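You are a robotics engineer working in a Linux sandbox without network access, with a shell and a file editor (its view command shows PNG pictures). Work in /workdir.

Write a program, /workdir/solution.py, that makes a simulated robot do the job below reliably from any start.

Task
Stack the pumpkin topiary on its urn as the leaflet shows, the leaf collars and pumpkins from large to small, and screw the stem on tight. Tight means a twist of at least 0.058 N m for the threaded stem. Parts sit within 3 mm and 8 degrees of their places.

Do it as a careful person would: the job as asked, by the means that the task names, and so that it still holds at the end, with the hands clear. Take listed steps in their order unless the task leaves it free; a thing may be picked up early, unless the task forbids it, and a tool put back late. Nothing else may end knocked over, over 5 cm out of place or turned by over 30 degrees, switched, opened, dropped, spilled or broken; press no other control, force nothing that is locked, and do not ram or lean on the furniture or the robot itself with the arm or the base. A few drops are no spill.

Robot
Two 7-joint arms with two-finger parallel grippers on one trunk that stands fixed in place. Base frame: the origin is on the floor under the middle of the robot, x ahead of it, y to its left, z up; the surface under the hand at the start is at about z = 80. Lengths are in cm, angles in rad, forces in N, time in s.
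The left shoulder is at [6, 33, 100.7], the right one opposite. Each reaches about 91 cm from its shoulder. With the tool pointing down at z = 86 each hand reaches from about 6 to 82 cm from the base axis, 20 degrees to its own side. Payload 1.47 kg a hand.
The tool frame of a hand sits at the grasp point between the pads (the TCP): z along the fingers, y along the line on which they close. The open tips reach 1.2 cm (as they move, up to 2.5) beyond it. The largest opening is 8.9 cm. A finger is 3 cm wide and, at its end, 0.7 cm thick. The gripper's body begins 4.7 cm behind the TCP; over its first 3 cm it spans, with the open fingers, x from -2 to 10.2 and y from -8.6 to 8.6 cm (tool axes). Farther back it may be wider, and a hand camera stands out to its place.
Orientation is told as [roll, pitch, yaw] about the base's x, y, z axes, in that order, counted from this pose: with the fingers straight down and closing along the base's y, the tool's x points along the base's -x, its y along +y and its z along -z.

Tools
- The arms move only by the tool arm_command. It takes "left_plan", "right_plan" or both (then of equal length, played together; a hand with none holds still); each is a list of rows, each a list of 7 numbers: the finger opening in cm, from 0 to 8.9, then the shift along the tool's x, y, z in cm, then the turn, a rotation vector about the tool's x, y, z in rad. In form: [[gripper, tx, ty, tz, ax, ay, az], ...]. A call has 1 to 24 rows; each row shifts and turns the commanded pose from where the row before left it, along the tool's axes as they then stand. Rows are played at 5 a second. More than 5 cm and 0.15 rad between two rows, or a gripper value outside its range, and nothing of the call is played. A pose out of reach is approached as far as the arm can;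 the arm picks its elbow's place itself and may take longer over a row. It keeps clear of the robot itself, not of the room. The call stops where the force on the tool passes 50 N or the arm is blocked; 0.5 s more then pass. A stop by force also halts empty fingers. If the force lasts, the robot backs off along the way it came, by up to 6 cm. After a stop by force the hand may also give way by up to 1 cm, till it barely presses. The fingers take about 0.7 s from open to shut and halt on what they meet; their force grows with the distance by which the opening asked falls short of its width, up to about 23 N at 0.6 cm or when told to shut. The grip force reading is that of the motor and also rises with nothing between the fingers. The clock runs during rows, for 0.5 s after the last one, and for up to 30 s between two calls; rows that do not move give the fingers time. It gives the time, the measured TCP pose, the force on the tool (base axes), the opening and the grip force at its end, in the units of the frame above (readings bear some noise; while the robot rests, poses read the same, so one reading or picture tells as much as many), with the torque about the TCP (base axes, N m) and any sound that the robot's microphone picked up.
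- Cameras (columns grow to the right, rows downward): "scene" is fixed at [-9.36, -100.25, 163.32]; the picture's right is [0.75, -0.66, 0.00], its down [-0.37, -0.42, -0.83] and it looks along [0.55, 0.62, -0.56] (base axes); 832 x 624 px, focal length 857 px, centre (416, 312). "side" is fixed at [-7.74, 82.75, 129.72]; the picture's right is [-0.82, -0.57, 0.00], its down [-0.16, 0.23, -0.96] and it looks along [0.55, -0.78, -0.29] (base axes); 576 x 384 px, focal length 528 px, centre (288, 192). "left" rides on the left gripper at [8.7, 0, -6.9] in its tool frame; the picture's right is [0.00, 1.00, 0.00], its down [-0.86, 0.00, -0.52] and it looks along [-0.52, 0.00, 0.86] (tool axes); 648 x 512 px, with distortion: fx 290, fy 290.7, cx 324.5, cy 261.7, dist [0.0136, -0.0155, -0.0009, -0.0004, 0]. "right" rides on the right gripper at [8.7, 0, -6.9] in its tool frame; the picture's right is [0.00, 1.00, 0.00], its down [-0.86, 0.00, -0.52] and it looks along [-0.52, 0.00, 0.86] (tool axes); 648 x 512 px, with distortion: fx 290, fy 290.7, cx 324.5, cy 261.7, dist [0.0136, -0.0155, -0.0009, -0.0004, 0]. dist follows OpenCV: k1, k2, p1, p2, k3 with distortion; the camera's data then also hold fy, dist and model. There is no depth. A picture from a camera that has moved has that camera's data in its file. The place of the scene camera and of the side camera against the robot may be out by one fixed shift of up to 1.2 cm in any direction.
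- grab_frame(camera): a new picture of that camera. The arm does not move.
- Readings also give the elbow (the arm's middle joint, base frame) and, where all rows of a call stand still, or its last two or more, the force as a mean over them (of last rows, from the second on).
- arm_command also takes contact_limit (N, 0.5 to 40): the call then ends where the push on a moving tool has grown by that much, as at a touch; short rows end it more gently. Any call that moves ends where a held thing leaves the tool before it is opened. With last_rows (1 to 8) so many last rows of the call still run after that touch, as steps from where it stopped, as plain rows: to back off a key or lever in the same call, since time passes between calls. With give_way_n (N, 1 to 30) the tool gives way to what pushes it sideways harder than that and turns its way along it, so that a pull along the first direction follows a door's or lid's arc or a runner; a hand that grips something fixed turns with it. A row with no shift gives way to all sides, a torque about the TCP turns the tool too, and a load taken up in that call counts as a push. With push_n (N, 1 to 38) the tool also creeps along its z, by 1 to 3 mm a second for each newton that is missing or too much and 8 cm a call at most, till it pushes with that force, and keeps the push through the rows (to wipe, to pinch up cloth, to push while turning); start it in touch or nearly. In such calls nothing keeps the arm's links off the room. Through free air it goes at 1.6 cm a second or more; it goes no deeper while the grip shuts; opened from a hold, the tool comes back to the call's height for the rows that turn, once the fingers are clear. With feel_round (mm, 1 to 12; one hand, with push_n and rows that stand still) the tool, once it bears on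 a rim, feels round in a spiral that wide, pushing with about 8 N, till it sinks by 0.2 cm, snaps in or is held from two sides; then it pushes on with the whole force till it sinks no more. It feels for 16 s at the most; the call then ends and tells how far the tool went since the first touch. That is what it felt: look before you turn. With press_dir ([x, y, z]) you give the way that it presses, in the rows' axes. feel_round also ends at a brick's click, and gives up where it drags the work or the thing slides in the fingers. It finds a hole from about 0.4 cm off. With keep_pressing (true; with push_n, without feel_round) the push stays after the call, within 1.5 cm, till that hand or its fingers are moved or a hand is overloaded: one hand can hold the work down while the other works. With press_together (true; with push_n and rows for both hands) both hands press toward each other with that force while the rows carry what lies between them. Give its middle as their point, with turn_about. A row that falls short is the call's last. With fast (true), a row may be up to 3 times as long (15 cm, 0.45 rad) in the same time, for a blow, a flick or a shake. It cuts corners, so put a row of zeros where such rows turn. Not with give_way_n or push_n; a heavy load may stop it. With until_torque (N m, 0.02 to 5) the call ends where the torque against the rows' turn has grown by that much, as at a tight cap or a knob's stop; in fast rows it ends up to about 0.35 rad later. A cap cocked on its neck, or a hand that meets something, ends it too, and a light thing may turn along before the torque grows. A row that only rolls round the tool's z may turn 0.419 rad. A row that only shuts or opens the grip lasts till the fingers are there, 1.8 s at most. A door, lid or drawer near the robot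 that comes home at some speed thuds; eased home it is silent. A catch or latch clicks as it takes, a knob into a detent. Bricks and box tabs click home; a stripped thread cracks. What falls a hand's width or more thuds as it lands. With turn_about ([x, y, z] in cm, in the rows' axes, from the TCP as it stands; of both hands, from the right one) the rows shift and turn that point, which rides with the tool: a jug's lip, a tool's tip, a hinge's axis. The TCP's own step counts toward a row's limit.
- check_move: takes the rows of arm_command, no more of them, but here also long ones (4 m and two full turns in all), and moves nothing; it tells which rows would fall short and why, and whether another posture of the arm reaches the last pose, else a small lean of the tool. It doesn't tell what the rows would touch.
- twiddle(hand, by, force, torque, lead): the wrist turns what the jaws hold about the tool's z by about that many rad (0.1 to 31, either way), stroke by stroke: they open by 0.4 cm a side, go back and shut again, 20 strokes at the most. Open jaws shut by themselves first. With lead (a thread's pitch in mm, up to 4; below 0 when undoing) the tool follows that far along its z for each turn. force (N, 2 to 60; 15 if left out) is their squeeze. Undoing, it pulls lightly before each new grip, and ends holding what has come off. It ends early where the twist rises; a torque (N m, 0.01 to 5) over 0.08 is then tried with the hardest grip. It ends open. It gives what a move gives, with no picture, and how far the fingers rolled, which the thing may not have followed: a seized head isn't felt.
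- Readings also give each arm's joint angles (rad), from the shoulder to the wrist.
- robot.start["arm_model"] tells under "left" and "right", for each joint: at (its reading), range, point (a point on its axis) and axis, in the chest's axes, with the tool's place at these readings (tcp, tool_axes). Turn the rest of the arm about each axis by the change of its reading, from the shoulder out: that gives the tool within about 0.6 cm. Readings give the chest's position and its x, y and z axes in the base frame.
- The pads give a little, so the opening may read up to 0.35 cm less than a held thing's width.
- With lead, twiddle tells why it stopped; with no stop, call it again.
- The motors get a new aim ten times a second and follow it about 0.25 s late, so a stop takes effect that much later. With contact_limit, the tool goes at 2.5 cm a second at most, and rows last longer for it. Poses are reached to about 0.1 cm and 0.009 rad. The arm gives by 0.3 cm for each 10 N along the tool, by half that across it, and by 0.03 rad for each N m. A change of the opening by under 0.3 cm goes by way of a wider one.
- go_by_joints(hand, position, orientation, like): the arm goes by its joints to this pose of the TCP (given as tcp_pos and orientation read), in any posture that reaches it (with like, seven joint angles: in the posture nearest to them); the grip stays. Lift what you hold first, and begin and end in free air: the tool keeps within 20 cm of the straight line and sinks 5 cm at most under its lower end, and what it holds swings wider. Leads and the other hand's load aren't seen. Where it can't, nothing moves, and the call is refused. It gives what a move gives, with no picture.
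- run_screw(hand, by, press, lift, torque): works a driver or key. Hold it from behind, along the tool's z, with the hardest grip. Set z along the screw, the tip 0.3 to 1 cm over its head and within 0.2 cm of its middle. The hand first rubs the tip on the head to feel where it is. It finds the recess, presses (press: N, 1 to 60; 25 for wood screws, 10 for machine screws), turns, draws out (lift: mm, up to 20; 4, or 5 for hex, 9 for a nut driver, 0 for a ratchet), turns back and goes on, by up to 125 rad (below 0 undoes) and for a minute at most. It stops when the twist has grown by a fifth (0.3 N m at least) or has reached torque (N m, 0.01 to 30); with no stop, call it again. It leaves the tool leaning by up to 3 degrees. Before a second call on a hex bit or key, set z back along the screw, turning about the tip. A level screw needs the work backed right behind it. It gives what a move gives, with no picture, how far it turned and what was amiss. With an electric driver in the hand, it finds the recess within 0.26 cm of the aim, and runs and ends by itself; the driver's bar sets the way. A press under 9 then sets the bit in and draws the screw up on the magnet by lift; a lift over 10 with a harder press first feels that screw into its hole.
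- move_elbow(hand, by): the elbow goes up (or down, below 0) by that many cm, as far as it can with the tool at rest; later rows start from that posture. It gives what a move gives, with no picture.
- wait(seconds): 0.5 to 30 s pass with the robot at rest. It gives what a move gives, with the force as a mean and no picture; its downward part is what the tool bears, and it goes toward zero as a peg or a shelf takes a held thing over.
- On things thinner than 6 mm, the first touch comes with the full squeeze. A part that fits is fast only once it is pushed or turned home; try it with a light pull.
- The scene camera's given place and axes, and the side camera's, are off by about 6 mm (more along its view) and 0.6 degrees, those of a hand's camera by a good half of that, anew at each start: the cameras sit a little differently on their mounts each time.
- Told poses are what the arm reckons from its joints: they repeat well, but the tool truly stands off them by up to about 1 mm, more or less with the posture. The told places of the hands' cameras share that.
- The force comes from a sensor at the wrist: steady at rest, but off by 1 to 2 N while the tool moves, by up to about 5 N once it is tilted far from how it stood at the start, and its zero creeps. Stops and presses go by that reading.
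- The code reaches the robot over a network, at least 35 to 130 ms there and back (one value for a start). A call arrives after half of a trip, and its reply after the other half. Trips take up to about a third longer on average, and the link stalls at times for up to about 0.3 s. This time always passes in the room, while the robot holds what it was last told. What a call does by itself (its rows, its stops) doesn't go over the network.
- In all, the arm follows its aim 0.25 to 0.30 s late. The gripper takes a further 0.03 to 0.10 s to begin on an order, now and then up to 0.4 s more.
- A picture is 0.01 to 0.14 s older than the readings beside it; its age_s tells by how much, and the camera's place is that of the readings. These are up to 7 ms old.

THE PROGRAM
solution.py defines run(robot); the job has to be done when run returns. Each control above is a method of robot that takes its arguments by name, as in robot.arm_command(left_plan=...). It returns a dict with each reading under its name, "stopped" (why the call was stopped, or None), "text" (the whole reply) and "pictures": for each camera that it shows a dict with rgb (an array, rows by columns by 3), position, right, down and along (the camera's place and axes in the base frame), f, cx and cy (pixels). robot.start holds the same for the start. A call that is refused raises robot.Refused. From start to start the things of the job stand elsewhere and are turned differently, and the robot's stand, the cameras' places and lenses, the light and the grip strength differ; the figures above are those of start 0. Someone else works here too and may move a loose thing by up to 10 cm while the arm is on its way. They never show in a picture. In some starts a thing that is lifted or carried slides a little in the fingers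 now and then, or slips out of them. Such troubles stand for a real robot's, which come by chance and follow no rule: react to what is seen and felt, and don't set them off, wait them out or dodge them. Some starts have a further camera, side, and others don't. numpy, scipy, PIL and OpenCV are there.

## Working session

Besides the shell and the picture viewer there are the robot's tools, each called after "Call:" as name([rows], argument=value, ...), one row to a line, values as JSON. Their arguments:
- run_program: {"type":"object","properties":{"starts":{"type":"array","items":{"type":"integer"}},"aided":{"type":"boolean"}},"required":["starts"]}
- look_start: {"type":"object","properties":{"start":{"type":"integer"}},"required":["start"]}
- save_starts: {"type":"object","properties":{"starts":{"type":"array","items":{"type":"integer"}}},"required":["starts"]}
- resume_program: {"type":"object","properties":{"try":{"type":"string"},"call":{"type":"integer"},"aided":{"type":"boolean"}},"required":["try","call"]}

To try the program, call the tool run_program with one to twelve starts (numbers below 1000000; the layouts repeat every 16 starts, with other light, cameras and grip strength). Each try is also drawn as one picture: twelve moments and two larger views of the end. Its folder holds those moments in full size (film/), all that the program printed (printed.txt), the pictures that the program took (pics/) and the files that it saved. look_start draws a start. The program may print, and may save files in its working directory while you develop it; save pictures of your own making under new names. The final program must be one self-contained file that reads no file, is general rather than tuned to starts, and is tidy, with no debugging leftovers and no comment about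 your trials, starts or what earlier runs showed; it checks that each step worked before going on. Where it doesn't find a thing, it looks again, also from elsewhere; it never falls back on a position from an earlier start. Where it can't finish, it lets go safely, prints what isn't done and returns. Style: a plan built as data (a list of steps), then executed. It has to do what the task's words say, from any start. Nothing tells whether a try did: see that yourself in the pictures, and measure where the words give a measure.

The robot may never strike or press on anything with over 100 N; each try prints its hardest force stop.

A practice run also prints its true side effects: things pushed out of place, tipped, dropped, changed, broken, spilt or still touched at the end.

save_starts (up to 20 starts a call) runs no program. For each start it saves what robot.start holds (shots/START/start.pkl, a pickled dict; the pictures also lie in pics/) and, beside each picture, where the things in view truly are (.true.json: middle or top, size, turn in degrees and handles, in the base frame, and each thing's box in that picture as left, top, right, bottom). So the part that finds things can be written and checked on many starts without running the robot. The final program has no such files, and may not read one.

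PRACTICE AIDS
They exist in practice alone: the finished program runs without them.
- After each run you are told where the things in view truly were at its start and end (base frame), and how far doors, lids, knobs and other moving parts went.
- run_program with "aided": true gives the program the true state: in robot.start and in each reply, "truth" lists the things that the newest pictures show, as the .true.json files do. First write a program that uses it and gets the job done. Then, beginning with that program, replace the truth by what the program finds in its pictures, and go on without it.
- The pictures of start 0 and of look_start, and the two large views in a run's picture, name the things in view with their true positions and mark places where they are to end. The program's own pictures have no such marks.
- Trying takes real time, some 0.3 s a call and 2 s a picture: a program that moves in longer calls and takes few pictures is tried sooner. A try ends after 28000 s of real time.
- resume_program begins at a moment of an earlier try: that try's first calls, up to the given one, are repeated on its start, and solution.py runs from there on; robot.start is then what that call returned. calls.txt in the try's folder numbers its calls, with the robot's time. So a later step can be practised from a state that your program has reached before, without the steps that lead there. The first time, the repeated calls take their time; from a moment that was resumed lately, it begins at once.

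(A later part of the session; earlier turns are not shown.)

Call:
run_program(starts=[52001,52003,52007,52009,52012,52013,52014,52016,52018,52026])

```text
start 52001: the program ran to its end; ended at 947 s after 557 calls; force stops 0; side effects: none; picture: runs/068_start52001/film.png
truly, at the start (base frame, cm): topiary urn middle [51.3, -15.2, 91.5], turned -156.0 degrees; leaf collar middle [56.9, -51.1, 81.7], turned 33.0 degrees; large topiary pumpkin middle [62.3, 10.8, 83.1], turned -72.0 degrees; leaf collar middle [64.0, -30.1, 81.7], turned -133.0 degrees; middle-sized topiary pumpkin middle [64.5, -0.2, 82.8], turned 70.0 degrees; leaf collar middle [50.6, -39.4, 81.7], turned 104.0 degrees; small topiary pumpkin middle [76.3, 9.2, 81.6], turned -101.0 degrees; threaded stem middle [54.2, -30.9, 82.6], turned 44.0 degrees; mini pumpkin middle [56.7, 28.0, 83.6], turned 118.0 degrees; mini pumpkin middle [63.0, 29.5, 83.6], turned -5.0 degrees; wooden crate middle [60.0, 36.0, 85.5], turned 0.0 degrees; tall foam gourd middle [62.0, 36.7, 87.5], turned -76.0 degrees; topiary pumpkin board middle [61.1, 4.7, 80.4], turned -84.0 degrees; mini pumpkin middle [77.7, 28.0, 83.6], turned -47.0 degrees
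truly, at the end (base frame, cm): topiary urn middle [51.3, -15.2, 91.5], turned -157.0 degrees; leaf collar middle [51.3, -15.2, 86.8], turned 77.0 degrees; large topiary pumpkin middle [51.2, -15.2, 89.8], turned -132.0 degrees; leaf collar middle [51.2, -15.2, 92.8], turned -104.0 degrees; middle-sized topiary pumpkin middle [51.3, -15.2, 95.5], turned 38.0 degrees; leaf collar middle [51.4, -15.2, 98.2], turned 132.0 degrees; small topiary pumpkin middle [51.3, -15.2, 100.6], turned -120.0 degrees; threaded stem middle [51.3, -15.2, 103.9], turned 37.0 degrees; tall foam gourd middle [62.0, 36.7, 87.5], turned -76.0 degrees; wooden crate middle [60.0, 36.0, 85.5], turned 0.0 degrees
truly, parts that move: middle bench drawer slides from 0 (shut) to 360 (open) mm: 0 at the start, 0 to 0 on the way, 0 at the end; right bench drawer slides from 0 (shut) to 360 (open) mm: 0 at the start, 0 to 0 on the way, 0 at the end; lantern door turns from 0 (shut) to 120 (open) degrees: 0 at the start, 0 to 0 on the way, 0 at the end
The topiary is stacked, and its stem held a twist of 0.14 N m.

start 52003: the program ran to its end; ended at 891 s after 494 calls; force stops 0; side effects: none; picture: runs/068_start52003/film.png
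truly, at the start (base frame, cm): topiary urn middle [70.2, -13.7, 91.5], turned 180.0 degrees; leaf collar middle [75.2, -42.2, 81.7], turned 111.0 degrees; large topiary pumpkin middle [56.0, -15.0, 82.2], turned -37.0 degrees; leaf collar middle [68.7, -24.1, 80.8], turned -81.0 degrees; middle-sized topiary pumpkin middle [48.6, 4.1, 81.9], turned 161.0 degrees; leaf collar middle [58.4, -51.1, 81.7], turned -168.0 degrees; small topiary pumpkin middle [57.0, -25.2, 81.6], turned -130.0 degrees; threaded stem middle [65.1, -36.1, 82.6], turned -19.0 degrees
truly, at the end (base frame, cm): topiary urn middle [70.1, -13.7, 91.5], turned 178.0 degrees; leaf collar middle [70.1, -13.6, 86.8], turned 138.0 degrees; large topiary pumpkin middle [70.1, -13.6, 89.8], turned -57.0 degrees; leaf collar middle [70.1, -13.6, 92.8], turned -78.0 degrees; middle-sized topiary pumpkin middle [70.1, -13.6, 95.5], turned 130.0 degrees; leaf collar middle [70.2, -13.7, 98.2], turned -135.0 degrees; small topiary pumpkin middle [70.1, -13.7, 100.6], turned -148.0 degrees; threaded stem middle [70.1, -13.7, 103.9], turned 6.0 degrees
truly, parts that move: lantern door turns from 0 (shut) to 120 (open) degrees: 0 at the start, 0 to 0 on the way, 0 at the end; middle bench drawer slides from 0 (shut) to 360 (open) mm: 0 at the start, 0 to 0 on the way, 0 at the end; left bench drawer slides from 0 (shut) to 360 (open) mm: 0 at the start, 0 to 0 on the way, 0 at the end; right bench drawer slides from 0 (shut) to 360 (open) mm: 0 at the start, 0 to 0 on the way, 0 at the end
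The topiary is stacked, and its stem held a twist of 0.10 N m.

start 52007: the program ran to its end; ended at 1017 s after 569 calls; force stops 0; side effects: none; picture: runs/068_start52007/film.png
truly, at the start (base frame, cm): topiary urn middle [66.7, -2.6, 91.5], turned -174.0 degrees; leaf collar middle [68.7, -36.8, 81.7], turned -170.0 degrees; large topiary pumpkin middle [55.5, 6.5, 82.2], turned -82.0 degrees; leaf collar middle [70.8, -16.4, 81.7], turned 166.0 degrees; middle-sized topiary pumpkin middle [55.1, 15.7, 81.9], turned -92.0 degrees; leaf collar middle [55.9, -39.1, 81.5], turned -117.0 degrees; small topiary pumpkin middle [72.8, 15.1, 82.5], turned 8.0 degrees; threaded stem middle [76.2, 4.0, 81.7], turned -134.0 degrees
truly, at the end (base frame, cm): topiary urn middle [67.1, -2.7, 91.5], turned 179.0 degrees; leaf collar middle [67.2, -2.7, 86.8], turned -146.0 degrees; large topiary pumpkin middle [67.2, -2.7, 89.8], turned -99.0 degrees; leaf collar middle [67.0, -2.7, 92.8], turned 158.0 degrees; middle-sized topiary pumpkin middle [67.0, -2.7, 95.5], turned -132.0 degrees; leaf collar middle [67.0, -2.7, 98.2], turned 31.0 degrees; small topiary pumpkin middle [67.0, -2.7, 100.6], turned -18.0 degrees; threaded stem middle [67.1, -2.7, 103.9], turned -62.0 degrees; mini pumpkin middle [61.7, 43.0, 83.6], turned 118.0 degrees
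truly, parts that move: middle bench drawer slides from 0 (shut) to 360 (open) mm: 0 at the start, 0 to 0 on the way, 0 at the end; lantern door turns from 0 (shut) to 120 (open) degrees: 0 at the start, 0 to 0 on the way, 0 at the end; right bench drawer slides from 0 (shut) to 360 (open) mm: 0 at the start, 0 to 0 on the way, 0 at the end
The topiary is stacked, and its stem held a twist of 0.12 N m.

start 52009: the program ran to its end; ended at 1024 s after 581 calls; force stops 0; side effects: none; picture: runs/068_start52009/film.png
truly, at the start (base frame, cm): topiary urn middle [60.3, -21.8, 91.5], turned -88.0 degrees; leaf collar middle [56.1, -58.2, 81.2], turned 132.0 degrees; large topiary pumpkin middle [49.0, 10.1, 82.7], turned -6.0 degrees; leaf collar middle [47.5, -14.0, 80.8], turned 84.0 degrees; middle-sized topiary pumpkin middle [60.5, 3.0, 82.8], turned -101.0 degrees; leaf collar middle [44.8, -33.2, 81.4], turned 60.0 degrees; small topiary pumpkin middle [45.8, -22.9, 81.6], turned -115.0 degrees; threaded stem middle [69.0, -18.3, 81.7], turned -60.0 degrees; mini pumpkin middle [51.7, 23.0, 83.6], turned 118.0 degrees; mini pumpkin middle [58.0, 24.5, 83.6], turned -5.0 degrees; wooden crate middle [55.0, 31.0, 85.5], turned 0.0 degrees; tall foam gourd middle [57.0, 31.7, 87.5], turned -76.0 degrees; topiary pumpkin board middle [59.7, 0.1, 80.4], turned -93.0 degrees
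truly, at the end (base frame, cm): topiary urn middle [60.3, -21.7, 91.5], turned -88.0 degrees; leaf collar middle [60.3, -21.7, 86.8], turned 162.0 degrees; large topiary pumpkin middle [60.4, -21.7, 89.8], turned -94.0 degrees; leaf collar middle [60.3, -21.8, 92.8], turned 43.0 degrees; middle-sized topiary pumpkin middle [60.4, -21.7, 95.5], turned -102.0 degrees; leaf collar middle [60.4, -21.7, 98.2], turned -39.0 degrees; small topiary pumpkin middle [60.4, -21.7, 100.6], turned -75.0 degrees; threaded stem middle [60.3, -21.7, 103.9], turned 7.0 degrees; tall foam gourd middle [57.0, 31.7, 87.5], turned -76.0 degrees; wooden crate middle [55.0, 31.0, 85.5], turned 0.0 degrees; topiary collar board middle [55.4, -43.8, 80.4], turned -102.0 degrees; mini pumpkin middle [51.7, 23.0, 83.6], turned 118.0 degrees
truly, parts that move: lantern door turns from 0 (shut) to 120 (open) degrees: 0 at the start, 0 to 0 on the way, 0 at the end; middle bench drawer slides from 0 (shut) to 360 (open) mm: 0 at the start, 0 to 0 on the way, 0 at the end; right bench drawer slides from 0 (shut) to 360 (open) mm: 0 at the start, 0 to 0 on the way, 0 at the end; left bench drawer slides from 0 (shut) to 360 (open) mm: 0 at the start, 0 to 0 on the way, 0 at the end
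Trouble with the small pumpkin: the small pumpkin is not in the fingers
The topiary is stacked, and its stem held a twist of 0.10 N m.

start 52012: the program ran to its end; ended at 1039 s after 588 calls; force stops 0; side effects: none; picture: runs/068_start52012/film.png
truly, at the start (base frame, cm): topiary urn middle [67.5, 1.9, 91.5], turned 79.0 degrees; leaf collar middle [71.2, -40.2, 81.3], turned -81.0 degrees; large topiary pumpkin middle [54.3, 27.8, 83.1], turned -178.0 degrees; leaf collar middle [49.1, -20.6, 81.1], turned -9.0 degrees; middle-sized topiary pumpkin middle [49.8, -2.1, 81.9], turned -38.0 degrees; leaf collar middle [51.6, -39.9, 81.4], turned -55.0 degrees; small topiary pumpkin middle [60.2, 14.3, 82.5], turned -157.0 degrees; threaded stem middle [58.1, -7.1, 81.7], turned 145.0 degrees
truly, at the end (base frame, cm): topiary urn middle [67.6, 2.7, 91.5], turned 62.0 degrees; leaf collar middle [67.5, 2.7, 86.8], turned 15.0 degrees; large topiary pumpkin middle [67.6, 2.7, 89.8], turned 136.0 degrees; leaf collar middle [67.6, 2.6, 92.8], turned -93.0 degrees; middle-sized topiary pumpkin middle [67.7, 2.7, 95.5], turned -85.0 degrees; leaf collar middle [67.7, 2.7, 98.2], turned -49.0 degrees; small topiary pumpkin middle [67.6, 2.7, 100.6], turned -176.0 degrees; threaded stem middle [67.6, 2.7, 103.9], turned 130.0 degrees; wooden crate middle [60.0, 51.0, 85.5], turned 0.0 degrees; tall foam gourd middle [62.0, 51.7, 87.5], turned -76.0 degrees
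truly, parts that move: middle bench drawer slides from 0 (shut) to 360 (open) mm: 0 at the start, 0 to 0 on the way, 0 at the end; left bench drawer slides from 0 (shut) to 360 (open) mm: 0 at the start, 0 to 0 on the way, 0 at the end
The topiary is stacked, and its stem held a twist of 0.09 N m.

start 52013: the program ran to its end; ended at 1013 s after 590 calls; force stops 0; side effects: none; picture: runs/068_start52013/film.png
truly, at the start (base frame, cm): topiary urn middle [46.8, -4.8, 91.5], turned 83.0 degrees; leaf collar middle [51.9, -45.0, 81.2], turned -28.0 degrees; large topiary pumpkin middle [44.0, 23.8, 82.6], turned 97.0 degrees; leaf collar middle [66.2, -9.3, 80.8], turned -13.0 degrees; middle-sized topiary pumpkin middle [76.3, 18.7, 81.9], turned 54.0 degrees; leaf collar middle [45.6, -24.5, 81.4], turned 44.0 degrees; small topiary pumpkin middle [55.0, 2.1, 81.6], turned 170.0 degrees; threaded stem middle [63.5, 1.4, 81.7], turned -115.0 degrees; mini pumpkin middle [51.7, 38.0, 83.6], turned 118.0 degrees; topiary pumpkin board middle [56.0, 17.6, 80.4], turned -87.0 degrees; mini pumpkin middle [58.0, 39.5, 83.6], turned -5.0 degrees; wooden crate middle [55.0, 46.0, 85.5], turned 0.0 degrees; tall foam gourd middle [57.0, 46.7, 87.5], turned -76.0 degrees; mini pumpkin middle [72.7, 38.0, 83.6], turned -47.0 degrees
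truly, at the end (base frame, cm): topiary urn middle [47.0, -4.5, 91.5], turned 67.0 degrees; leaf collar middle [47.0, -4.5, 86.8], turned -27.0 degrees; large topiary pumpkin middle [47.0, -4.6, 89.8], turned 1.0 degrees; leaf collar middle [47.0, -4.6, 92.8], turned -1.0 degrees; middle-sized topiary pumpkin middle [47.0, -4.6, 95.5], turned -23.0 degrees; leaf collar middle [47.0, -4.6, 98.2], turned 41.0 degrees; small topiary pumpkin middle [47.0, -4.6, 100.6], turned 149.0 degrees; threaded stem middle [47.0, -4.5, 103.9], turned -169.0 degrees; mini pumpkin middle [51.7, 38.0, 83.6], turned 118.0 degrees; tall foam gourd middle [57.0, 46.7, 87.5], turned -76.0 degrees; wooden crate middle [55.0, 46.0, 85.5], turned 0.0 degrees; mini pumpkin middle [58.0, 39.5, 83.6], turned -5.0 degrees; fabric maple leaf middle [51.3, -54.2, 80.0], its own corners [[55.5, -52.9, 80.0], [47.9, -51.6, 80.0], [46.7, -55.9, 80.0], [55.2, -57.4, 80.0]], 100% lying open
truly, parts that move: lantern door turns from 0 (shut) to 120 (open) degrees: 0 at the start, 0 to 0 on the way, 0 at the end; middle bench drawer slides from 0 (shut) to 360 (open) mm: 0 at the start, 0 to 0 on the way, 0 at the end; left bench drawer slides from 0 (shut) to 360 (open) mm: 0 at the start, 0 to 0 on the way, 0 at the end
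The topiary is stacked, and its stem held a twist of 0.09 N m.

start 52014: the program ran to its end; ended at 1059 s after 615 calls; force stops 0; side effects: none; picture: runs/068_start52014/film.png
truly, at the start (base frame, cm): topiary urn middle [62.7, -7.8, 91.5], turned -159.0 degrees; leaf collar middle [71.7, -40.4, 81.5], turned -12.0 degrees; large topiary pumpkin middle [49.7, 1.8, 83.1], turned -132.0 degrees; leaf collar middle [49.8, -26.9, 81.7], turned -52.0 degrees; middle-sized topiary pumpkin middle [64.1, 19.2, 82.8], turned -168.0 degrees; leaf collar middle [49.6, -42.6, 81.4], turned -11.0 degrees; small topiary pumpkin middle [64.7, -1.7, 81.6], turned 93.0 degrees; threaded stem middle [47.5, -8.9, 81.7], turned -76.0 degrees; topiary pumpkin board middle [55.5, 12.0, 80.4], turned -79.0 degrees; topiary collar board middle [59.3, -29.3, 80.4], turned -89.0 degrees; mini pumpkin middle [51.7, 38.0, 83.6], turned 118.0 degrees
truly, at the end (base frame, cm): topiary urn middle [62.6, -7.5, 91.5], turned -163.0 degrees; leaf collar middle [62.7, -7.5, 86.8], turned -66.0 degrees; large topiary pumpkin middle [62.7, -7.6, 89.8], turned -121.0 degrees; leaf collar middle [62.6, -7.5, 92.8], turned -27.0 degrees; middle-sized topiary pumpkin middle [62.6, -7.5, 95.5], turned -158.0 degrees; leaf collar middle [62.6, -7.6, 98.2], turned -3.0 degrees; small topiary pumpkin middle [62.7, -7.5, 100.6], turned 156.0 degrees; threaded stem middle [62.6, -7.5, 103.9], turned -57.0 degrees; tall foam gourd middle [57.0, 46.7, 87.5], turned -76.0 degrees; wooden crate middle [55.0, 46.0, 85.5], turned 0.0 degrees; fabric maple leaf middle [51.5, -51.3, 80.0], its own corners [[55.6, -49.9, 80.0], [47.8, -48.9, 80.0], [46.9, -53.3, 80.0],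 [55.4, -54.4, 80.0]], 100% lying open
truly, parts that move: lantern door turns from 0 (shut) to 120 (open) degrees: 0 at the start, 0 to 0 on the way, 0 at the end; middle bench drawer slides from 0 (shut) to 360 (open) mm: 0 at the start, 0 to 0 on the way, 0 at the end
The topiary is stacked, and its stem held a twist of 0.13 N m.

start 52016: the program ran to its end; ended at 944 s after 540 calls; force stops 0; side effects: none; picture: runs/068_start52016/film.png
truly, at the start (base frame, cm): topiary urn middle [65.2, -15.4, 91.5], turned -13.0 degrees; leaf collar middle [73.6, -47.1, 81.5], turned -179.0 degrees; large topiary pumpkin middle [49.2, -12.4, 82.2], turned -58.0 degrees; leaf collar middle [46.5, -28.4, 81.0], turned -119.0 degrees; middle-sized topiary pumpkin middle [65.9, 1.8, 82.8], turned 168.0 degrees; leaf collar middle [54.0, -47.7, 81.7], turned 73.0 degrees; small topiary pumpkin middle [50.2, 13.9, 82.5], turned 78.0 degrees; threaded stem middle [46.2, -4.4, 81.7], turned 113.0 degrees; topiary pumpkin board middle [58.4, 10.9, 80.4], turned -88.0 degrees; mini pumpkin middle [51.7, 33.0, 83.6], turned 118.0 degrees
truly, at the end (base frame, cm): topiary urn middle [65.2, -15.4, 91.5], turned -14.0 degrees; leaf collar middle [65.2, -15.3, 86.8], turned -131.0 degrees; large topiary pumpkin middle [65.3, -15.4, 89.8], turned -74.0 degrees; leaf collar middle [65.3, -15.3, 92.8], turned 11.0 degrees; middle-sized topiary pumpkin middle [65.3, -15.3, 95.5], turned 151.0 degrees; leaf collar middle [65.3, -15.3, 98.2], turned 120.0 degrees; small topiary pumpkin middle [65.3, -15.3, 100.6], turned 45.0 degrees; threaded stem middle [65.2, -15.4, 103.9], turned 127.0 degrees; tall foam gourd middle [57.0, 41.7, 87.5],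 turned -76.0 degrees; wooden crate middle [55.0, 41.0, 85.5], turned 0.0 degrees; mini pumpkin middle [51.7, 33.0, 83.6], turned 118.0 degrees; fabric maple leaf middle [51.5, -56.3, 80.0], its own corners [[55.6, -54.9, 80.0], [47.8, -53.9, 80.0], [46.9, -58.3, 80.0], [55.4, -59.4, 80.0]], 100% lying open; mini pumpkin middle [58.0, 34.5, 83.6], turned -5.0 degrees
truly, parts that move: lantern door turns from 0 (shut) to 120 (open) degrees: 0 at the start, 0 to 0 on the way, 0 at the end; middle bench drawer slides from 0 (shut) to 360 (open) mm: 0 at the start, 0 to 0 on the way, 0 at the end
The topiary is stacked, and its stem held a twist of 0.12 N m.

start 52018: the program ran to its end; ended at 1092 s after 637 calls; force stops 0; side effects: none; picture: runs/068_start52018/film.png
truly, at the start (base frame, cm): topiary urn middle [54.9, -14.8, 91.5], turned -149.0 degrees; leaf collar middle [65.8, -53.2, 81.5], turned 140.0 degrees; large topiary pumpkin middle [69.5, -4.2, 82.7], turned -4.0 degrees; leaf collar middle [55.6, -32.1, 81.7], turned 12.0 degrees; middle-sized topiary pumpkin middle [81.8, 15.2, 81.9], turned 176.0 degrees; leaf collar middle [52.8, -54.3, 81.5], turned 76.0 degrees; small topiary pumpkin middle [62.5, 13.4, 82.5], turned 97.0 degrees; threaded stem middle [52.8, -0.8, 80.9], turned -90.0 degrees; mini pumpkin middle [56.7, 28.0, 83.6], turned 118.0 degrees; mini pumpkin middle [63.0, 29.5, 83.6], turned -5.0 degrees; wooden crate middle [60.0, 36.0, 85.5], turned 0.0 degrees; tall foam gourd middle [62.0, 36.7, 87.5], turned -76.0 degrees; topiary pumpkin board middle [64.7, 6.3, 80.4], turned -88.0 degrees; mini pumpkin middle [77.7, 28.0, 83.6], turned -47.0 degrees
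truly, at the end (base frame, cm): topiary urn middle [54.9, -14.8, 91.5], turned -149.0 degrees; leaf collar middle [55.0, -14.7, 86.8], turned -175.0 degrees; large topiary pumpkin middle [54.9, -14.7, 89.8], turned -69.0 degrees; leaf collar middle [54.9, -14.7, 92.8], turned 40.0 degrees; middle-sized topiary pumpkin middle [55.0, -14.7, 95.5], turned 143.0 degrees; leaf collar middle [55.0, -14.7, 98.2], turned -1.0 degrees; small topiary pumpkin middle [54.9, -14.7, 100.6], turned 79.0 degrees; threaded stem middle [54.9, -14.8, 103.9], turned 11.0 degrees
truly, parts that move: middle bench drawer slides from 0 (shut) to 360 (open) mm: 0 at the start, 0 to 0 on the way, 0 at the end; lantern door turns from 0 (shut) to 120 (open) degrees: 0 at the start, 0 to 0 on the way, 0 at the end; left bench drawer slides from 0 (shut) to 360 (open) mm: 0 at the start, 0 to 0 on the way, 0 at the end
Trouble with the large pumpkin: the large pumpkin is no longer there
The topiary is stacked, and its stem held a twist of 0.18 N m.

start 52026: the program ran to its end; ended at 1182 s after 672 calls; force stops 0; side effects: none; picture: runs/068_start52026/film.png
truly, at the start (base frame, cm): topiary urn middle [58.2, -16.8, 91.5], turned 64.0 degrees; leaf collar middle [65.3, -51.4, 81.7], turned 101.0 degrees; large topiary pumpkin middle [54.4, 14.1, 83.1], turned -152.0 degrees; leaf collar middle [44.8, -31.9, 81.4], turned -7.0 degrees; middle-sized topiary pumpkin middle [60.3, -2.4, 82.8], turned -107.0 degrees; leaf collar middle [44.8, -22.3, 80.8], turned 164.0 degrees; small topiary pumpkin middle [45.4, -4.3, 81.6], turned -132.0 degrees; threaded stem middle [47.6, -55.8, 80.9], turned 167.0 degrees; mini pumpkin middle [51.7, 28.0, 83.6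], turned 118.0 degrees; mini pumpkin middle [58.0, 29.5, 83.6], turned -5.0 degrees; wooden crate middle [55.0, 36.0, 85.5], turned 0.0 degrees; tall foam gourd middle [57.0, 36.7, 87.5], turned -76.0 degrees; topiary pumpkin board middle [60.7, 6.5, 80.4], turned -91.0 degrees
truly, at the end (base frame, cm): topiary urn middle [58.3, -16.7, 91.5], turned 60.0 degrees; leaf collar middle [58.2, -16.7, 86.8], turned 99.0 degrees; large topiary pumpkin middle [58.2, -16.7, 89.8], turned 159.0 degrees; leaf collar middle [58.2, -16.7, 92.8], turned 168.0 degrees; middle-sized topiary pumpkin middle [58.2, -16.8, 95.5], turned -127.0 degrees; leaf collar middle [58.3, -16.8, 98.2], turned 157.0 degrees; small topiary pumpkin middle [58.3, -16.8, 100.6], turned 131.0 degrees; threaded stem middle [58.3, -16.7, 103.9], turned -14.0 degrees; tall foam gourd middle [57.0, 36.7, 87.5], turned -76.0 degrees; wooden crate middle [55.0, 36.0, 85.5], turned 0.0 degrees; topiary collar board middle [57.7, -40.9, 80.4], turned -88.0 degrees; fabric maple leaf middle [51.5, -61.3, 80.0], its own corners [[55.6, -59.9, 80.0], [47.8, -58.9, 80.0], [46.9, -63.3, 80.0], [55.4, -64.4, 80.0]], 100% lying open
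truly, parts that move: lantern door turns from 0 (shut) to 120 (open) degrees: 0 at the start, 0 to 0 on the way, 0 at the end; middle bench drawer slides from 0 (shut) to 360 (open) mm: 0 at the start, 0 to 0 on the way, 0 at the end; right bench drawer slides from 0 (shut) to 360 (open) mm: 0 at the start, 0 to 0 on the way, 0 at the end
Trouble with the large leaf collar: the large leaf collar is not in the fingers
Trouble with the stem: the right arm was stopped: stopped (right hand): the held thing left the tool; the commanded pose is now the measured one
The topiary is stacked, and its stem held a twist of 0.13 N m.
```

View /workdir/runs/068_start52026/film.png

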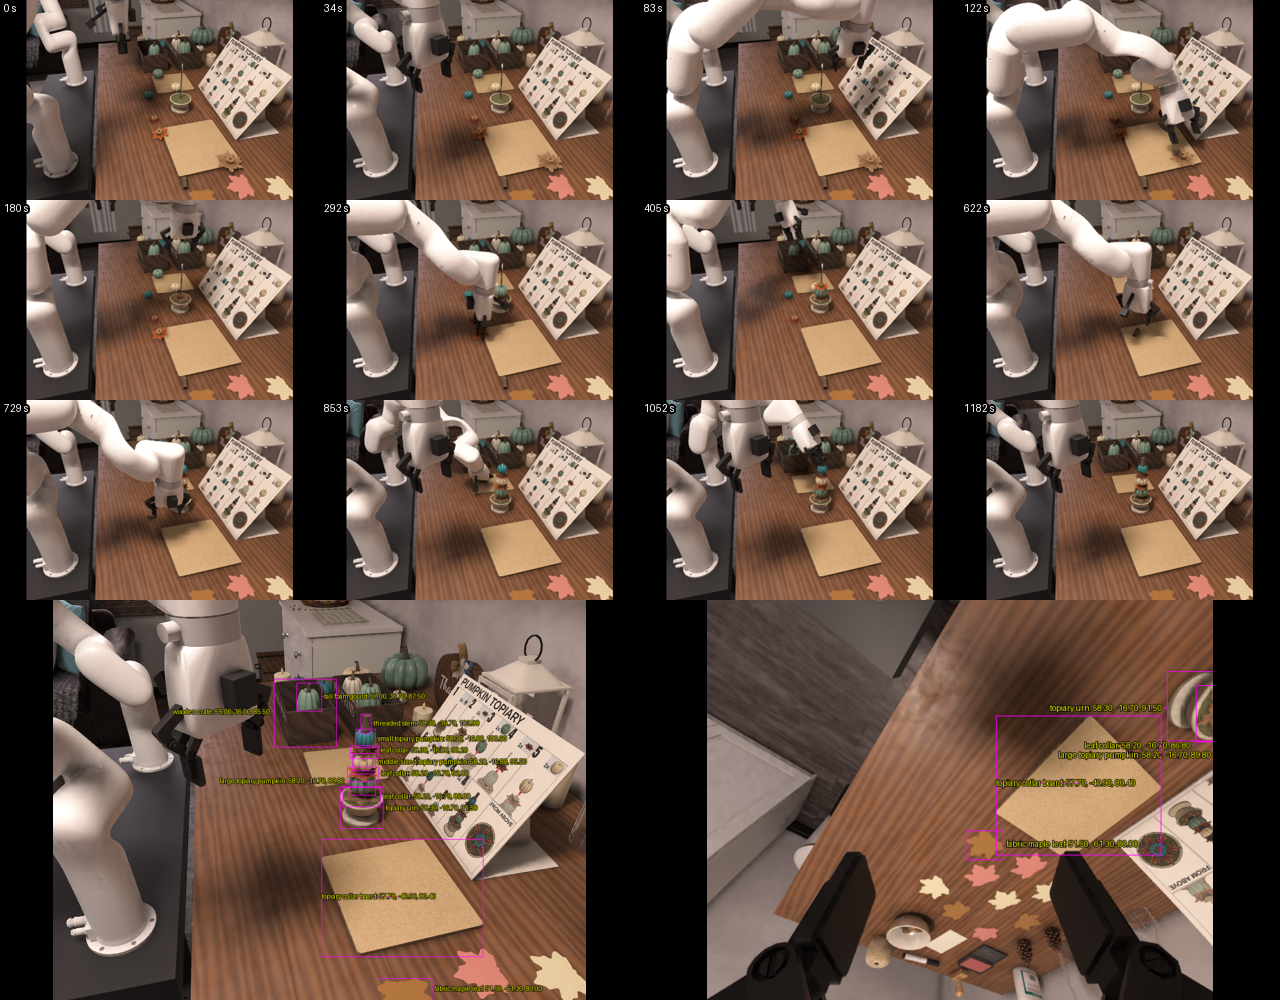

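```bash
cd /workdir; cmp solution.py dev/final_v3.py && echo same; for f in runs/06[568]_*/printed.txt; do grep -H Trouble $f | cut -c6-130; done; echo; grep -l "not in the fingers\|left the tool" runs/06[568]_*/printed.txt | wc -l; grep -l "no longer there" runs/06[568]_*/printed.txt | wc -l; cat runs/06[568]_*/printed.txt | grep -o "twist of [0-9.]*" | sort | uniq -c
```

```text
same
065_start226/printed.txt:Trouble with the large pumpkin: the large pumpkin is no longer there
065_start228/printed.txt:Trouble with the stem: the stem is not in the fingers
065_start231/printed.txt:Trouble with the small pumpkin: the small pumpkin is no longer there
066_start1012/printed.txt:Trouble with the large leaf collar: the large leaf collar is not in the fingers
066_start1039/printed.txt:Trouble with the middle leaf collar: the middle leaf collar is not in the fingers
066_start1045/printed.txt:Trouble with the middle pumpkin: the middle pumpkin is no longer there
066_start1050/printed.txt:Trouble with the large pumpkin: the large pumpkin is no longer there
066_start1050/printed.txt:Trouble with the middle pumpkin: the right arm was stopped: stopped (right hand): the held thing le
066_start1064/printed.txt:Trouble with the large leaf collar: the large leaf collar is not in the fingers
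066_start239/printed.txt:Trouble with the small leaf collar: the small leaf collar is not in the fingers
068_start52009/printed.txt:Trouble with the small pumpkin: the small pumpkin is not in the fingers
068_start52018/printed.txt:Trouble with the large pumpkin: the large pumpkin is no longer there
068_start52026/printed.txt:Trouble with the large leaf collar: the large leaf collar is not in the fingers
068_start52026/printed.txt:Trouble with the stem: the right arm was stopped: stopped (right hand): the held thing left the to

8
5
      2 twist of 0.07
      5 twist of 0.08
      5 twist of 0.09
      8 twist of 0.10
      3 twist of 0.11
      3 twist of 0.12
      4 twist of 0.13
      3 twist of 0.14
      1 twist of 0.18
```

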